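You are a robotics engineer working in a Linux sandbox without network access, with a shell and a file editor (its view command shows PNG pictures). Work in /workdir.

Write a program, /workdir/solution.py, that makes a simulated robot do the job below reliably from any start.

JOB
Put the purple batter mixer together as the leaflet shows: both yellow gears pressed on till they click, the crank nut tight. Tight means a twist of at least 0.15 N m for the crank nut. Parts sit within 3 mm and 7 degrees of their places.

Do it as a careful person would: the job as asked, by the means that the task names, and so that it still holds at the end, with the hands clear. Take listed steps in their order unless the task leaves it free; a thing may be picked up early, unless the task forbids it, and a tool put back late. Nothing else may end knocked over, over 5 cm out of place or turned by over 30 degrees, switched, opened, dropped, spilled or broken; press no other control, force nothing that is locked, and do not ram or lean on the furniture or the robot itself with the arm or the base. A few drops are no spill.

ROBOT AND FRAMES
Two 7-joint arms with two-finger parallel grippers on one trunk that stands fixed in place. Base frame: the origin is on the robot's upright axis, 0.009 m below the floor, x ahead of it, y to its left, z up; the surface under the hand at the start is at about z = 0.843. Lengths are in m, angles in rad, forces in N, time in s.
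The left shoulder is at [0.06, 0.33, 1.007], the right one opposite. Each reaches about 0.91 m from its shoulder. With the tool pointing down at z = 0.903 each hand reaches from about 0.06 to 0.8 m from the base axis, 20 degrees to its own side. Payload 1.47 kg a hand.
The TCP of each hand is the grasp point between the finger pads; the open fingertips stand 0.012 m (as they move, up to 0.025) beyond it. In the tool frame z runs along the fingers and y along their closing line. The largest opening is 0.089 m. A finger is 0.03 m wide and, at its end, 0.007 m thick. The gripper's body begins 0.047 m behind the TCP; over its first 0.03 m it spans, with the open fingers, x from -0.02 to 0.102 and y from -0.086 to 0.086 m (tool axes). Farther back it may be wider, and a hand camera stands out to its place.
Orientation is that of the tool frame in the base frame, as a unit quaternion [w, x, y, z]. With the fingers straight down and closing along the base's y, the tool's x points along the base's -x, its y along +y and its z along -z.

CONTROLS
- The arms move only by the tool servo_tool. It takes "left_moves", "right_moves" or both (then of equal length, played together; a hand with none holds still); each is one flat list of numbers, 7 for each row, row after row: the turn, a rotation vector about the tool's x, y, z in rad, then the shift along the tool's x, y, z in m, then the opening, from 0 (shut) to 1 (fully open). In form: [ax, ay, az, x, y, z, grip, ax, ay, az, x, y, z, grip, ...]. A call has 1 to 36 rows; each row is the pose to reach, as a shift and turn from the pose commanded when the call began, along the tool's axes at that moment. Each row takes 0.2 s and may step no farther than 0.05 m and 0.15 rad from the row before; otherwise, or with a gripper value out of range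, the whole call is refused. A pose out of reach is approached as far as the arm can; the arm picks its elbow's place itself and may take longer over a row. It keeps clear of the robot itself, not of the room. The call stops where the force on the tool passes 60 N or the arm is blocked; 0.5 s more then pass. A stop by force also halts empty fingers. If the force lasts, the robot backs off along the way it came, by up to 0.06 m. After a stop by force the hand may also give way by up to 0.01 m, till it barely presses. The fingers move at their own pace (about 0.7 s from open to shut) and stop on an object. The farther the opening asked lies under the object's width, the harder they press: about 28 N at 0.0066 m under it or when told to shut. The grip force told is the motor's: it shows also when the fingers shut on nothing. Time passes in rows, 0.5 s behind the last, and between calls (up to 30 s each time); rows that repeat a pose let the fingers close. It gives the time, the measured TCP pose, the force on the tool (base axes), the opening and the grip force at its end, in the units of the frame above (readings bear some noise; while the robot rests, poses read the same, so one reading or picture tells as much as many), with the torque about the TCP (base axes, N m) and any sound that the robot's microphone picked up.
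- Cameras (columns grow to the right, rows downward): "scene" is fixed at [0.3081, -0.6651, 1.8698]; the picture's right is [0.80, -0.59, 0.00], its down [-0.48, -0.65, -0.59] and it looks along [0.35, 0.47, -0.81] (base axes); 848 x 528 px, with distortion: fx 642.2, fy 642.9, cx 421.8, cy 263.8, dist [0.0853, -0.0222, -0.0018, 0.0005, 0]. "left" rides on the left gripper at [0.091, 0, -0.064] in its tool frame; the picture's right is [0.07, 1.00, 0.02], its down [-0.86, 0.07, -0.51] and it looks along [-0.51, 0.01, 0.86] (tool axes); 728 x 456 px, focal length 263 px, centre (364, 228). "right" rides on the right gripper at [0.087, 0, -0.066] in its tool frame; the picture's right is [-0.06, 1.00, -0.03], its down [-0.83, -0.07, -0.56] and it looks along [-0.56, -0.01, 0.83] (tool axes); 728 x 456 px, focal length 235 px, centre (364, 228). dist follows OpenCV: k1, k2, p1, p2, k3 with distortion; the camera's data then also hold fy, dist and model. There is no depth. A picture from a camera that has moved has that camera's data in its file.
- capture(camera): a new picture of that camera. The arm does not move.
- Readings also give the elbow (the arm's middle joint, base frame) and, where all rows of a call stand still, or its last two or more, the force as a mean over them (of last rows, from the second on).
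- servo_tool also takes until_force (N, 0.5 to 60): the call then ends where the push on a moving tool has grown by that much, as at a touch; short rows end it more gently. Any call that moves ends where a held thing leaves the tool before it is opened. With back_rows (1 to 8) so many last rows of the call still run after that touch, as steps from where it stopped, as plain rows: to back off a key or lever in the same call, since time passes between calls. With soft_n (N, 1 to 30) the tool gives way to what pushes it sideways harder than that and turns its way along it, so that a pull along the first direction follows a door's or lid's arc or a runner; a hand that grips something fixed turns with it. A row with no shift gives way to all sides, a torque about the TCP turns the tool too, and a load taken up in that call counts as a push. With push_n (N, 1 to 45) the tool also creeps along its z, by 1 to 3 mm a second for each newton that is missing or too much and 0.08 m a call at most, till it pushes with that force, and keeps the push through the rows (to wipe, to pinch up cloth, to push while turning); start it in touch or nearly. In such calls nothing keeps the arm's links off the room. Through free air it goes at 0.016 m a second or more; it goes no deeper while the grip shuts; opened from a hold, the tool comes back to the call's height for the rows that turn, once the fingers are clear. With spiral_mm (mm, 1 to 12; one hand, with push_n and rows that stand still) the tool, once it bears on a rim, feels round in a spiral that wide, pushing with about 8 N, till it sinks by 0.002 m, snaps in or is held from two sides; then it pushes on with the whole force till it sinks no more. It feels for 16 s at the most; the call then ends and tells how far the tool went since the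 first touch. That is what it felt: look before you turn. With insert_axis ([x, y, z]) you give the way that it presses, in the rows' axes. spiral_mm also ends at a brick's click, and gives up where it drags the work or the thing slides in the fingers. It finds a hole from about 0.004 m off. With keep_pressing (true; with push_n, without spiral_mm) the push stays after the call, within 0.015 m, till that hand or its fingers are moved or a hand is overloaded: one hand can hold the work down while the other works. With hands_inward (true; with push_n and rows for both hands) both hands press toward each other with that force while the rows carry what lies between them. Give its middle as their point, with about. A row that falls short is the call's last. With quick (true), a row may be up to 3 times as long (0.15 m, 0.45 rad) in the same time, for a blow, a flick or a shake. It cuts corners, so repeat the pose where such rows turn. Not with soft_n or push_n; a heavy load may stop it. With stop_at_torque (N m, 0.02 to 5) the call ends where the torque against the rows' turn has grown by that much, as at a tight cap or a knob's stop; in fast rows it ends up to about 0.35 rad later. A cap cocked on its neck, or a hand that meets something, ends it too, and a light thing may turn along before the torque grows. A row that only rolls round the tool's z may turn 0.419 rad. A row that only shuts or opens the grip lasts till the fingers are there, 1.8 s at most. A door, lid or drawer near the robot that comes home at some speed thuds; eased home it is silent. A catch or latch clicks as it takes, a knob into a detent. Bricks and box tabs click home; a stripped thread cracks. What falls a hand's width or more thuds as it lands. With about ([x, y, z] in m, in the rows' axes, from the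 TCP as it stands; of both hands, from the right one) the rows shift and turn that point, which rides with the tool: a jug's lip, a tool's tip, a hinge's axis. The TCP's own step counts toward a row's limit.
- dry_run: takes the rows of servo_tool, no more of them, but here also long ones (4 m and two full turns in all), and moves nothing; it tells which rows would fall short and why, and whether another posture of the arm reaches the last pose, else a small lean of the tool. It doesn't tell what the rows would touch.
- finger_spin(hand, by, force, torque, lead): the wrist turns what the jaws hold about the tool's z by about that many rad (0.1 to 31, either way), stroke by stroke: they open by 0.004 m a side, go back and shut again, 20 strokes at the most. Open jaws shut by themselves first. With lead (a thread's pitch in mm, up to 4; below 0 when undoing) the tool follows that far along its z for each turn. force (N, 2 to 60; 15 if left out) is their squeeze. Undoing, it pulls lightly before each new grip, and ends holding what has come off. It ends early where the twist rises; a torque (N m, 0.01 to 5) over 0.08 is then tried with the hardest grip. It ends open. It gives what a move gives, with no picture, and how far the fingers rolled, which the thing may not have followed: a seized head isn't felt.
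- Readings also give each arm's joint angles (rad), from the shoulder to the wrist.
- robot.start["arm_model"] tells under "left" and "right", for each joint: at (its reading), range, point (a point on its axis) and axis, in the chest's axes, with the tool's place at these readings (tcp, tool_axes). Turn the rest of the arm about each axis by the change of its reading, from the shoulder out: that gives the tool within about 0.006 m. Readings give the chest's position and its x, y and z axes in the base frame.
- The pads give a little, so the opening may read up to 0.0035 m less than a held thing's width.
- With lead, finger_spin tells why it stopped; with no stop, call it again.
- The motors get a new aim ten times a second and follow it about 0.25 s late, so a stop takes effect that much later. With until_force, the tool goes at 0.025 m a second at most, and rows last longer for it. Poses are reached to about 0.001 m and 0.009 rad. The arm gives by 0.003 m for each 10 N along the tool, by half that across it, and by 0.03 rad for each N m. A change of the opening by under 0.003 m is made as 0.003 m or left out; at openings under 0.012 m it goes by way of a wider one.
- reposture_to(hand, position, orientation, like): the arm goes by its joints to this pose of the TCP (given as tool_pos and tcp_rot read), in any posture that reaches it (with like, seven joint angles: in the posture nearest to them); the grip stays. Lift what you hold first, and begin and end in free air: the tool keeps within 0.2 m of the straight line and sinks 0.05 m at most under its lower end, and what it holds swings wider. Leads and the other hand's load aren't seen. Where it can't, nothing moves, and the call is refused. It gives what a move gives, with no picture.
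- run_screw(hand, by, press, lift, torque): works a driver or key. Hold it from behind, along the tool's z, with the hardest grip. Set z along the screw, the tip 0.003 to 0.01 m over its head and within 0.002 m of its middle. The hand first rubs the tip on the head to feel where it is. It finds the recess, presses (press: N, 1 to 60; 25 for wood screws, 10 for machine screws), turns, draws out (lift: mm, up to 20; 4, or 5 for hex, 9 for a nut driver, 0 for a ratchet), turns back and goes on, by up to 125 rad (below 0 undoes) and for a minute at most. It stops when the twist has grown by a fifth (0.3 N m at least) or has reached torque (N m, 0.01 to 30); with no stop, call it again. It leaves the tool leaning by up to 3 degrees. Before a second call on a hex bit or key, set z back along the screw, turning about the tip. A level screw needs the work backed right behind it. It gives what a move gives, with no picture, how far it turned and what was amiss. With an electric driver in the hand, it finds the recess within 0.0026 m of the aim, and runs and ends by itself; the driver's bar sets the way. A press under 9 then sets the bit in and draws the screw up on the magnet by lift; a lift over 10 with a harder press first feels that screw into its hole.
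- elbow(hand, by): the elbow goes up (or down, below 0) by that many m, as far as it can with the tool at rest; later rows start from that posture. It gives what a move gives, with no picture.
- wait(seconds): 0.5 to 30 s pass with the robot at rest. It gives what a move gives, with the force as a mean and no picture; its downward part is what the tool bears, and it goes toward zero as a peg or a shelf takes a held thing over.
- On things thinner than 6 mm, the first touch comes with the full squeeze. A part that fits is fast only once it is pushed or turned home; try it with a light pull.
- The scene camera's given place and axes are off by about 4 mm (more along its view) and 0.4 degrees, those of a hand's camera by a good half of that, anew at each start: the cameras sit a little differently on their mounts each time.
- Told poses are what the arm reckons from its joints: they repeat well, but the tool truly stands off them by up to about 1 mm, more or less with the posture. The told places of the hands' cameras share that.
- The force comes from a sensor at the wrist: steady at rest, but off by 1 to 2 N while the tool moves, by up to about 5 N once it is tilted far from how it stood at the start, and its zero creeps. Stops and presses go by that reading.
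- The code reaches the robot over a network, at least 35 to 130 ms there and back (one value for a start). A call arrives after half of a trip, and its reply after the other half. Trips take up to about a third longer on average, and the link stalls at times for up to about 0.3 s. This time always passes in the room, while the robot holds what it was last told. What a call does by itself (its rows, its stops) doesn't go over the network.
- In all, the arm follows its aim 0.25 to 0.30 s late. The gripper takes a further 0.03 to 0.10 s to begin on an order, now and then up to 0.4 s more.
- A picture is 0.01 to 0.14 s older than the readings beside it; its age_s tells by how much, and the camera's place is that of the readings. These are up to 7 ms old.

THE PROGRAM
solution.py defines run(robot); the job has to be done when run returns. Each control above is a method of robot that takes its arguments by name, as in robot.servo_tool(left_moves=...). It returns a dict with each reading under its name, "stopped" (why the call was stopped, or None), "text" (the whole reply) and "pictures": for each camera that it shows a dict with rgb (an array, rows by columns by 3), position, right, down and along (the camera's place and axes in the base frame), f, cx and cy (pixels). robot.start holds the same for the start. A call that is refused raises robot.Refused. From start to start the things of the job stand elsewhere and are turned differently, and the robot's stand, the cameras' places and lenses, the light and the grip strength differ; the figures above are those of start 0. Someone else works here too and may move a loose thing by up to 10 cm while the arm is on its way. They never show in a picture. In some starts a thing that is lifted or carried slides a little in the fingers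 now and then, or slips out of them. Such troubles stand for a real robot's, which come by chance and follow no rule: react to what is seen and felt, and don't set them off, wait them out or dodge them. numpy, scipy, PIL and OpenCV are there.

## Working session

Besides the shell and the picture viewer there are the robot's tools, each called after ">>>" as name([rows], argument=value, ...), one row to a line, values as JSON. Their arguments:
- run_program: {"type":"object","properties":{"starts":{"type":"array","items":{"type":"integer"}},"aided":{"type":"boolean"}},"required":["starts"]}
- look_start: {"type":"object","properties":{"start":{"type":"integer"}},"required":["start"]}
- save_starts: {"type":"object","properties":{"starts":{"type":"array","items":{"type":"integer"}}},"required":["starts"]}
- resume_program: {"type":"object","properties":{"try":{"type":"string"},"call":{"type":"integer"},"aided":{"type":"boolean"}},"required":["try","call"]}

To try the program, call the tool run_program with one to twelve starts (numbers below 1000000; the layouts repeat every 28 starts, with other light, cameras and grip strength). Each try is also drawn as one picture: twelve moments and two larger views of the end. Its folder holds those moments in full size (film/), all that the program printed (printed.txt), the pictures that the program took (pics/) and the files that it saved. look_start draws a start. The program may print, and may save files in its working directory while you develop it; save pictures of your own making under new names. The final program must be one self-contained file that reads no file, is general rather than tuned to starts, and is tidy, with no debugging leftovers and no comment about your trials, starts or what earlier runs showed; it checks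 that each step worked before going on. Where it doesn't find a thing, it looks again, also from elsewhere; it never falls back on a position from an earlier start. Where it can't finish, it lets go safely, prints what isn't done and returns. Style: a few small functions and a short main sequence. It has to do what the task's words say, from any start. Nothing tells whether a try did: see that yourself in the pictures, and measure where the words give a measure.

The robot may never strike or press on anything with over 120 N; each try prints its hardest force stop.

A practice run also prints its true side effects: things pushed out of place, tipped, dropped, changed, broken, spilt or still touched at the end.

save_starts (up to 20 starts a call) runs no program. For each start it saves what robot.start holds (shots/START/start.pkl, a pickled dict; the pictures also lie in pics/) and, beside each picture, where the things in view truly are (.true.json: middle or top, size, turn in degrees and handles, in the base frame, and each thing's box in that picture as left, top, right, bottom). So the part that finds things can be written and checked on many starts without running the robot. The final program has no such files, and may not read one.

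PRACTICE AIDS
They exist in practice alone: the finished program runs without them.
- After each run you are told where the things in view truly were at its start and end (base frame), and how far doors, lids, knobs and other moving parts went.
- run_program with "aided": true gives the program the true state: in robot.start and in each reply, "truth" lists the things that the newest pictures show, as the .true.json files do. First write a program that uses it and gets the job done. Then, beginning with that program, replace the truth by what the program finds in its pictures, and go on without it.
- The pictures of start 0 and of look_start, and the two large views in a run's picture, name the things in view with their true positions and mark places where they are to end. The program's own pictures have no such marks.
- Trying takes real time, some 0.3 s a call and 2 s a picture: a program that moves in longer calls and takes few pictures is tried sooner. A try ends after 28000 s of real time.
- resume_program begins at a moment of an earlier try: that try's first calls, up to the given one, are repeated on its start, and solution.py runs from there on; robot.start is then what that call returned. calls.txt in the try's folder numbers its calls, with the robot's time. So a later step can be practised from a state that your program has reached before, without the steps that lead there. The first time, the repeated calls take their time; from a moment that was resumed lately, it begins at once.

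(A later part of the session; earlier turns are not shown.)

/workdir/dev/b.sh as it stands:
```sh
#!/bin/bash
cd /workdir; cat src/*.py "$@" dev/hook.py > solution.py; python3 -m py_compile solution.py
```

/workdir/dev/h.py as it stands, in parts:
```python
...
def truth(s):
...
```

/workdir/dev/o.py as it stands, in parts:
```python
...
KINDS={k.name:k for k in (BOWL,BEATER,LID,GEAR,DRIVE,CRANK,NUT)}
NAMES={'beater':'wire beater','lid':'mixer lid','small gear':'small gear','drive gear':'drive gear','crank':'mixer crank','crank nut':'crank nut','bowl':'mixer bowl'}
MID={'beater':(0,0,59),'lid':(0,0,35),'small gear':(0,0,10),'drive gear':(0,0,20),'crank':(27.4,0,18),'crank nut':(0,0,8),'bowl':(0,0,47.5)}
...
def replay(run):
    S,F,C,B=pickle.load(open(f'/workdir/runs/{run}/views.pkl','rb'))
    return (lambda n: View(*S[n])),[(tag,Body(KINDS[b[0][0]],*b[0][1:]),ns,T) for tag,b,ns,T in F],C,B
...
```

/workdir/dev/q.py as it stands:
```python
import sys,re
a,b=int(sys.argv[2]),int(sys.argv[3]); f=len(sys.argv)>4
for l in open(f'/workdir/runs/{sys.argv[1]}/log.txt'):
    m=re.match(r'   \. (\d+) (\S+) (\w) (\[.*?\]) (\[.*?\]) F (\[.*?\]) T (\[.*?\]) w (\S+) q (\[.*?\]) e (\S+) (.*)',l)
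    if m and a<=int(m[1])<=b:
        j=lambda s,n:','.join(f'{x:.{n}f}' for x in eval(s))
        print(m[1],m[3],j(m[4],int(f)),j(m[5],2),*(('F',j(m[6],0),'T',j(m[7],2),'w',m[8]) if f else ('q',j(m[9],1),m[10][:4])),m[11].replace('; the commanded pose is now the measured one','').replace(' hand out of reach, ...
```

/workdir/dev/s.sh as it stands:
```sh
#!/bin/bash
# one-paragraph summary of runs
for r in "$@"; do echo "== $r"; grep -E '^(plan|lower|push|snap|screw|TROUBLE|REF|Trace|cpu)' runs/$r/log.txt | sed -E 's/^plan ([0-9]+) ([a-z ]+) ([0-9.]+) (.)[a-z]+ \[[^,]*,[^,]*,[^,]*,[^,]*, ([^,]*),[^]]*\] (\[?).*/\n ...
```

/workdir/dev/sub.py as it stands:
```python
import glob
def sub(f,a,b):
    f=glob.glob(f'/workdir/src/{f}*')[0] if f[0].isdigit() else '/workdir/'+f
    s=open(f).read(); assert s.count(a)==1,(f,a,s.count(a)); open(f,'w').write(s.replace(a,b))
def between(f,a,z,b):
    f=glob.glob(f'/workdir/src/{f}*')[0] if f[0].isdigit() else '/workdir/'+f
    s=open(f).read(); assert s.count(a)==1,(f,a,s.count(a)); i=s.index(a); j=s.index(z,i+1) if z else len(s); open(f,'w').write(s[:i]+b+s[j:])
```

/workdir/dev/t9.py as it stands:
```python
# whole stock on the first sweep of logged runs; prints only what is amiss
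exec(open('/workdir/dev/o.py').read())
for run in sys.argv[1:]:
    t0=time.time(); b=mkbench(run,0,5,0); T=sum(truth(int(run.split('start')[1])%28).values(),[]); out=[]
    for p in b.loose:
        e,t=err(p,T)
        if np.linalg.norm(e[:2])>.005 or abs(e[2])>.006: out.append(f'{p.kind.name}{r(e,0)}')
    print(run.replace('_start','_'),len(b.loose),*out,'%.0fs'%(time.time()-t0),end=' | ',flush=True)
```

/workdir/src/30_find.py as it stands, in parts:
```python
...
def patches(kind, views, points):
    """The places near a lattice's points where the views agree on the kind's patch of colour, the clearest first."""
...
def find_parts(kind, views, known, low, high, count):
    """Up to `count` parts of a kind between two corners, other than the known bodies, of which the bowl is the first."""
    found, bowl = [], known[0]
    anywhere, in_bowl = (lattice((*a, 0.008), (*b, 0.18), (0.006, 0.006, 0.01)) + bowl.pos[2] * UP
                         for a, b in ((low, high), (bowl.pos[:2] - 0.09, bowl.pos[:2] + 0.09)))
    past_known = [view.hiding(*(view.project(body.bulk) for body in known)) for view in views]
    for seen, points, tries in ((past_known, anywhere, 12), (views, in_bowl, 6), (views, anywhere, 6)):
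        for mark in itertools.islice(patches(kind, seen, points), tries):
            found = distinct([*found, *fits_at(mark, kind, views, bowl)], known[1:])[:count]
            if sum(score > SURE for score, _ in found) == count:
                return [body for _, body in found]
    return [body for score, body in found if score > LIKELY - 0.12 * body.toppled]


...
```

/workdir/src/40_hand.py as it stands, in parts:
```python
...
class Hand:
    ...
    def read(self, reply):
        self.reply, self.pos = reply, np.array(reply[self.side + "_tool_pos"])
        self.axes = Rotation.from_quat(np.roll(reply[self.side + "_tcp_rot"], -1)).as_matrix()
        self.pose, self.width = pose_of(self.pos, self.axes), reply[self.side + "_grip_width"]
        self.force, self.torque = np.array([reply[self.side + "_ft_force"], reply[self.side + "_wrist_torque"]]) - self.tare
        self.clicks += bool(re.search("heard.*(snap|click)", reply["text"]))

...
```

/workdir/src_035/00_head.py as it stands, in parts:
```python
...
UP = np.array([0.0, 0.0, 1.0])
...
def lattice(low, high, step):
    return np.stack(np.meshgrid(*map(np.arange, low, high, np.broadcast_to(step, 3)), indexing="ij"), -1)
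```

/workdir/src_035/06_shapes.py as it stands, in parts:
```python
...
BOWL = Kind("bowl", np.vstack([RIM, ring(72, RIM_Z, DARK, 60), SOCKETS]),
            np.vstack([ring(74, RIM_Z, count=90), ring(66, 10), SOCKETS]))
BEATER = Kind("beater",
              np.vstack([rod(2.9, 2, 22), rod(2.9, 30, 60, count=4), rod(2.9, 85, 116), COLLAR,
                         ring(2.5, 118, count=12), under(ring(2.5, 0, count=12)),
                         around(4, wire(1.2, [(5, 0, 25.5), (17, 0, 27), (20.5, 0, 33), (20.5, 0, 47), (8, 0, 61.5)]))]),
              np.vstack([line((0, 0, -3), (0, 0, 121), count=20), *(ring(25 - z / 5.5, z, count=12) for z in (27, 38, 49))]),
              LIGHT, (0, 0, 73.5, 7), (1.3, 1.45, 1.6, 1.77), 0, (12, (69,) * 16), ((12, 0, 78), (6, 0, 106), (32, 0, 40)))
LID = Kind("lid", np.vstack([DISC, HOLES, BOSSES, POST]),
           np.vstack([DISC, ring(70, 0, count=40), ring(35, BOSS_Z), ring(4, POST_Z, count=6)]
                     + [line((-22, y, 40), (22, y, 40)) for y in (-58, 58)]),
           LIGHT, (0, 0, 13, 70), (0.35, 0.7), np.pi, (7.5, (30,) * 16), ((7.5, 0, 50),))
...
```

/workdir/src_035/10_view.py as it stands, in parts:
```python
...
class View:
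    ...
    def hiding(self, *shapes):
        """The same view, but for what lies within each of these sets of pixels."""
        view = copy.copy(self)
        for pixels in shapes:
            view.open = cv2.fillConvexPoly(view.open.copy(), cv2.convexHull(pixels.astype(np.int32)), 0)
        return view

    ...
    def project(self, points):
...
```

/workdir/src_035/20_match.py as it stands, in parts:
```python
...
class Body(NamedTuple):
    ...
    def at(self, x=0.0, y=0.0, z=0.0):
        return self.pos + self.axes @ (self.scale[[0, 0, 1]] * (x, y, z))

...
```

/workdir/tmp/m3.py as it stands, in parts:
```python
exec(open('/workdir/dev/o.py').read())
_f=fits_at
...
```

View /workdir/tmp/v.png

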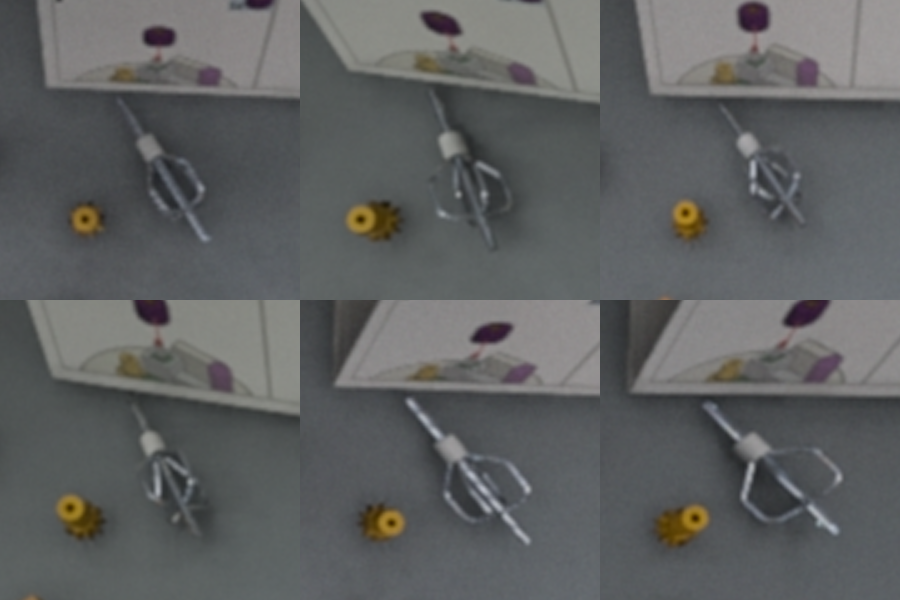

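```bash
cd /workdir && cat > tmp/m4.py <<'E'
exec(open('/workdir/dev/o.py').read())
for run in sys.argv[1:]:
    Vn,F,C,B=replay(run); V=[Vn(n) for n in range(5,17)]; bowl=[f for f in F if f[0]=='mixer'][0][1]._replace(kind=BOWL)
    T=sum(truth(int(run.split('start')[1])%28).values(),[]); cs=np.unique([np.round(t['centre'],2) for t in T if t['name']=='wire beater'],axis=0)
    known=[bowl]+find_parts(LID,V,[bowl],(0.22,-.7),(1.02,.7),1)
    pts=lattice((0.22,-.7,0.008),(1.02,.7,0.18),(0.006,0.006,0.01))+bowl.pos[2]*UP
    ms=np.array(list(itertools.islice(patches(BEATER,[v.hiding(*(v.project(b.bulk) for b in known)) for v in V],pts),60)))
    out=[]
    for c in cs:
        ps=[f[1] for f in F if f[0]=='part' and f[1].kind is BEATER and np.linalg.norm(f[1].at(z=59)-c)<.015]
        if ps: out.append(np.flatnonzero(np.linalg.norm(ms-ps[0].mark,axis=1)<.012)[:1].tolist())
    print(run[-3:],len(ms),*out,end=' | ',flush=True)
E
(python3 tmp/m4.py 036_start{102..113} 035_start{100,101} > tmp/a.txt 2>&1 &  python3 tmp/m4.py 032_start{3,4,5,9,11} 031_start{6,14} 033_start13 027_start{8,12} > tmp/b.txt 2>&1; wait); cat tmp/a.txt tmp/b.txt
```

```text
102 60 [6] [0] | 103 60 [0] | 104 60 [0] [12] | 105 60 [9] [1] | 106 60 [9] [2] | 107 60 [0] [1] | 108 60 [3] [2] | 109 60 [2] [5] | 110 60 [1] [0] | 111 60 [1] [0] | 112 60 [0] [1] | 113 60 [5] [6] | 100 60 [3] [0] | 101 60 [0] [1] | rt3 60 [1] [0] | rt4 60 [0] [1] | rt5 60 [1] [0] | rt9 60 [0] [3] | t11 60 [1] [0] | rt6 60 [2] [0] | t14 60 [1] [0] | t13 60 [0] [3] | rt8 60 [0] [3] | t12 60 [2] [5] | 
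```

```bash
cd /workdir && PYTHONPATH=dev python3 - <<'E'
from sub import *
sub('30','(past_known, anywhere, 12)','(past_known, anywhere, 24)')
E
bash dev/b.sh; awk 'length > 125' src/*.py | wc -l
```

```text
0
```

>>> run_program(starts=[104,106])

```text
start 104: the program ran to its end; ended at 1394 s after 699 calls; force stops 0; side effects: none; picture: runs/037_start104/film.png
truly, at the start (base frame, m): mixer bowl middle [0.386, -0.046, 0.699], turned 150.0 degrees; wire beater middle [0.725, 0.1, 0.667], turned 122.0 degrees; wire beater middle [0.578, 0.252, 0.667], turned -85.0 degrees; mixer lid middle [0.596, -0.287, 0.687], turned -86.0 degrees; drive gear middle [0.681, -0.044, 0.673], turned 48.0 degrees; mixer crank middle [0.438, 0.117, 0.671], turned -65.0 degrees; small gear middle [0.688, -0.171, 0.664], turned 112.0 degrees; small gear middle [0.69, 0.149, 0.664], turned -64.0 degrees; crank nut middle [0.729, 0.229, 0.662], turned 117.0 degrees; beater holder middle [0.577, 0.138, 0.668], turned -137.0 degrees; tall jar middle [0.827, -0.394, 0.735], turned -57.0 degrees; plastic beaker middle [0.724, 0.413, 0.716], turned 158.0 degrees; batter mixer leaflet middle [0.866, -0.027, 0.769], turned -92.0 degrees
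truly, at the end (base frame, m): mixer bowl middle [0.386, -0.047, 0.699], turned 150.0 degrees; wire beater middle [0.357, -0.029, 0.715], turned -110.0 degrees; mixer lid middle [0.385, -0.046, 0.771], turned 149.0 degrees; drive gear middle [0.385, -0.045, 0.772], turned 59.0 degrees; mixer crank middle [0.409, -0.059, 0.792], turned -31.0 degrees; small gear middle [0.414, -0.063, 0.763], turned 143.0 degrees; small gear middle [0.357, -0.028, 0.763], turned -35.0 degrees; crank nut middle [0.385, -0.046, 0.8], turned 126.0 degrees; plastic beaker middle [0.724, 0.413, 0.716], turned 158.0 degrees
Looking again, since no hand can get at the beater.
The nut holds a twist of 0.28 N m.
The mixer is put together.

start 106: the program ran to its end; ended at 1540 s after 757 calls; force stops 0; side effects: none; picture: runs/037_start106/film.png
truly, at the start (base frame, m): mixer bowl middle [0.464, 0.083, 0.775], turned 157.0 degrees; wire beater middle [0.658, 0.362, 0.743], turned 61.0 degrees; wire beater middle [0.723, 0.428, 0.743], turned -4.0 degrees; mixer lid middle [0.676, -0.061, 0.764], turned 106.0 degrees; drive gear middle [0.754, -0.203, 0.749], turned -87.0 degrees; mixer crank middle [0.649, 0.111, 0.748], turned -76.0 degrees; small gear middle [0.567, 0.427, 0.74], turned 36.0 degrees; small gear middle [0.801, 0.227, 0.74], turned -93.0 degrees; crank nut middle [0.841, 0.093, 0.738], turned 45.0 degrees; plastic beaker middle [0.498, 0.28, 0.793], turned 107.0 degrees; beater holder middle [0.669, 0.27, 0.745], turned -47.0 degrees
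truly, at the end (base frame, m): mixer bowl middle [0.464, 0.084, 0.775], turned 155.0 degrees; mixer lid middle [0.463, 0.083, 0.847], turned 156.0 degrees; drive gear middle [0.464, 0.083, 0.848], turned -26.0 degrees; mixer crank middle [0.487, 0.072, 0.867], turned -26.0 degrees; small gear middle [0.492, 0.07, 0.838], turned -102.0 degrees; small gear middle [0.434, 0.096, 0.838], turned 49.0 degrees; crank nut middle [0.463, 0.083, 0.875], turned -23.0 degrees; plastic beaker middle [0.498, 0.28, 0.793], turned 107.0 degrees
The nut holds a twist of 0.24 N m.
The mixer is put together.
```

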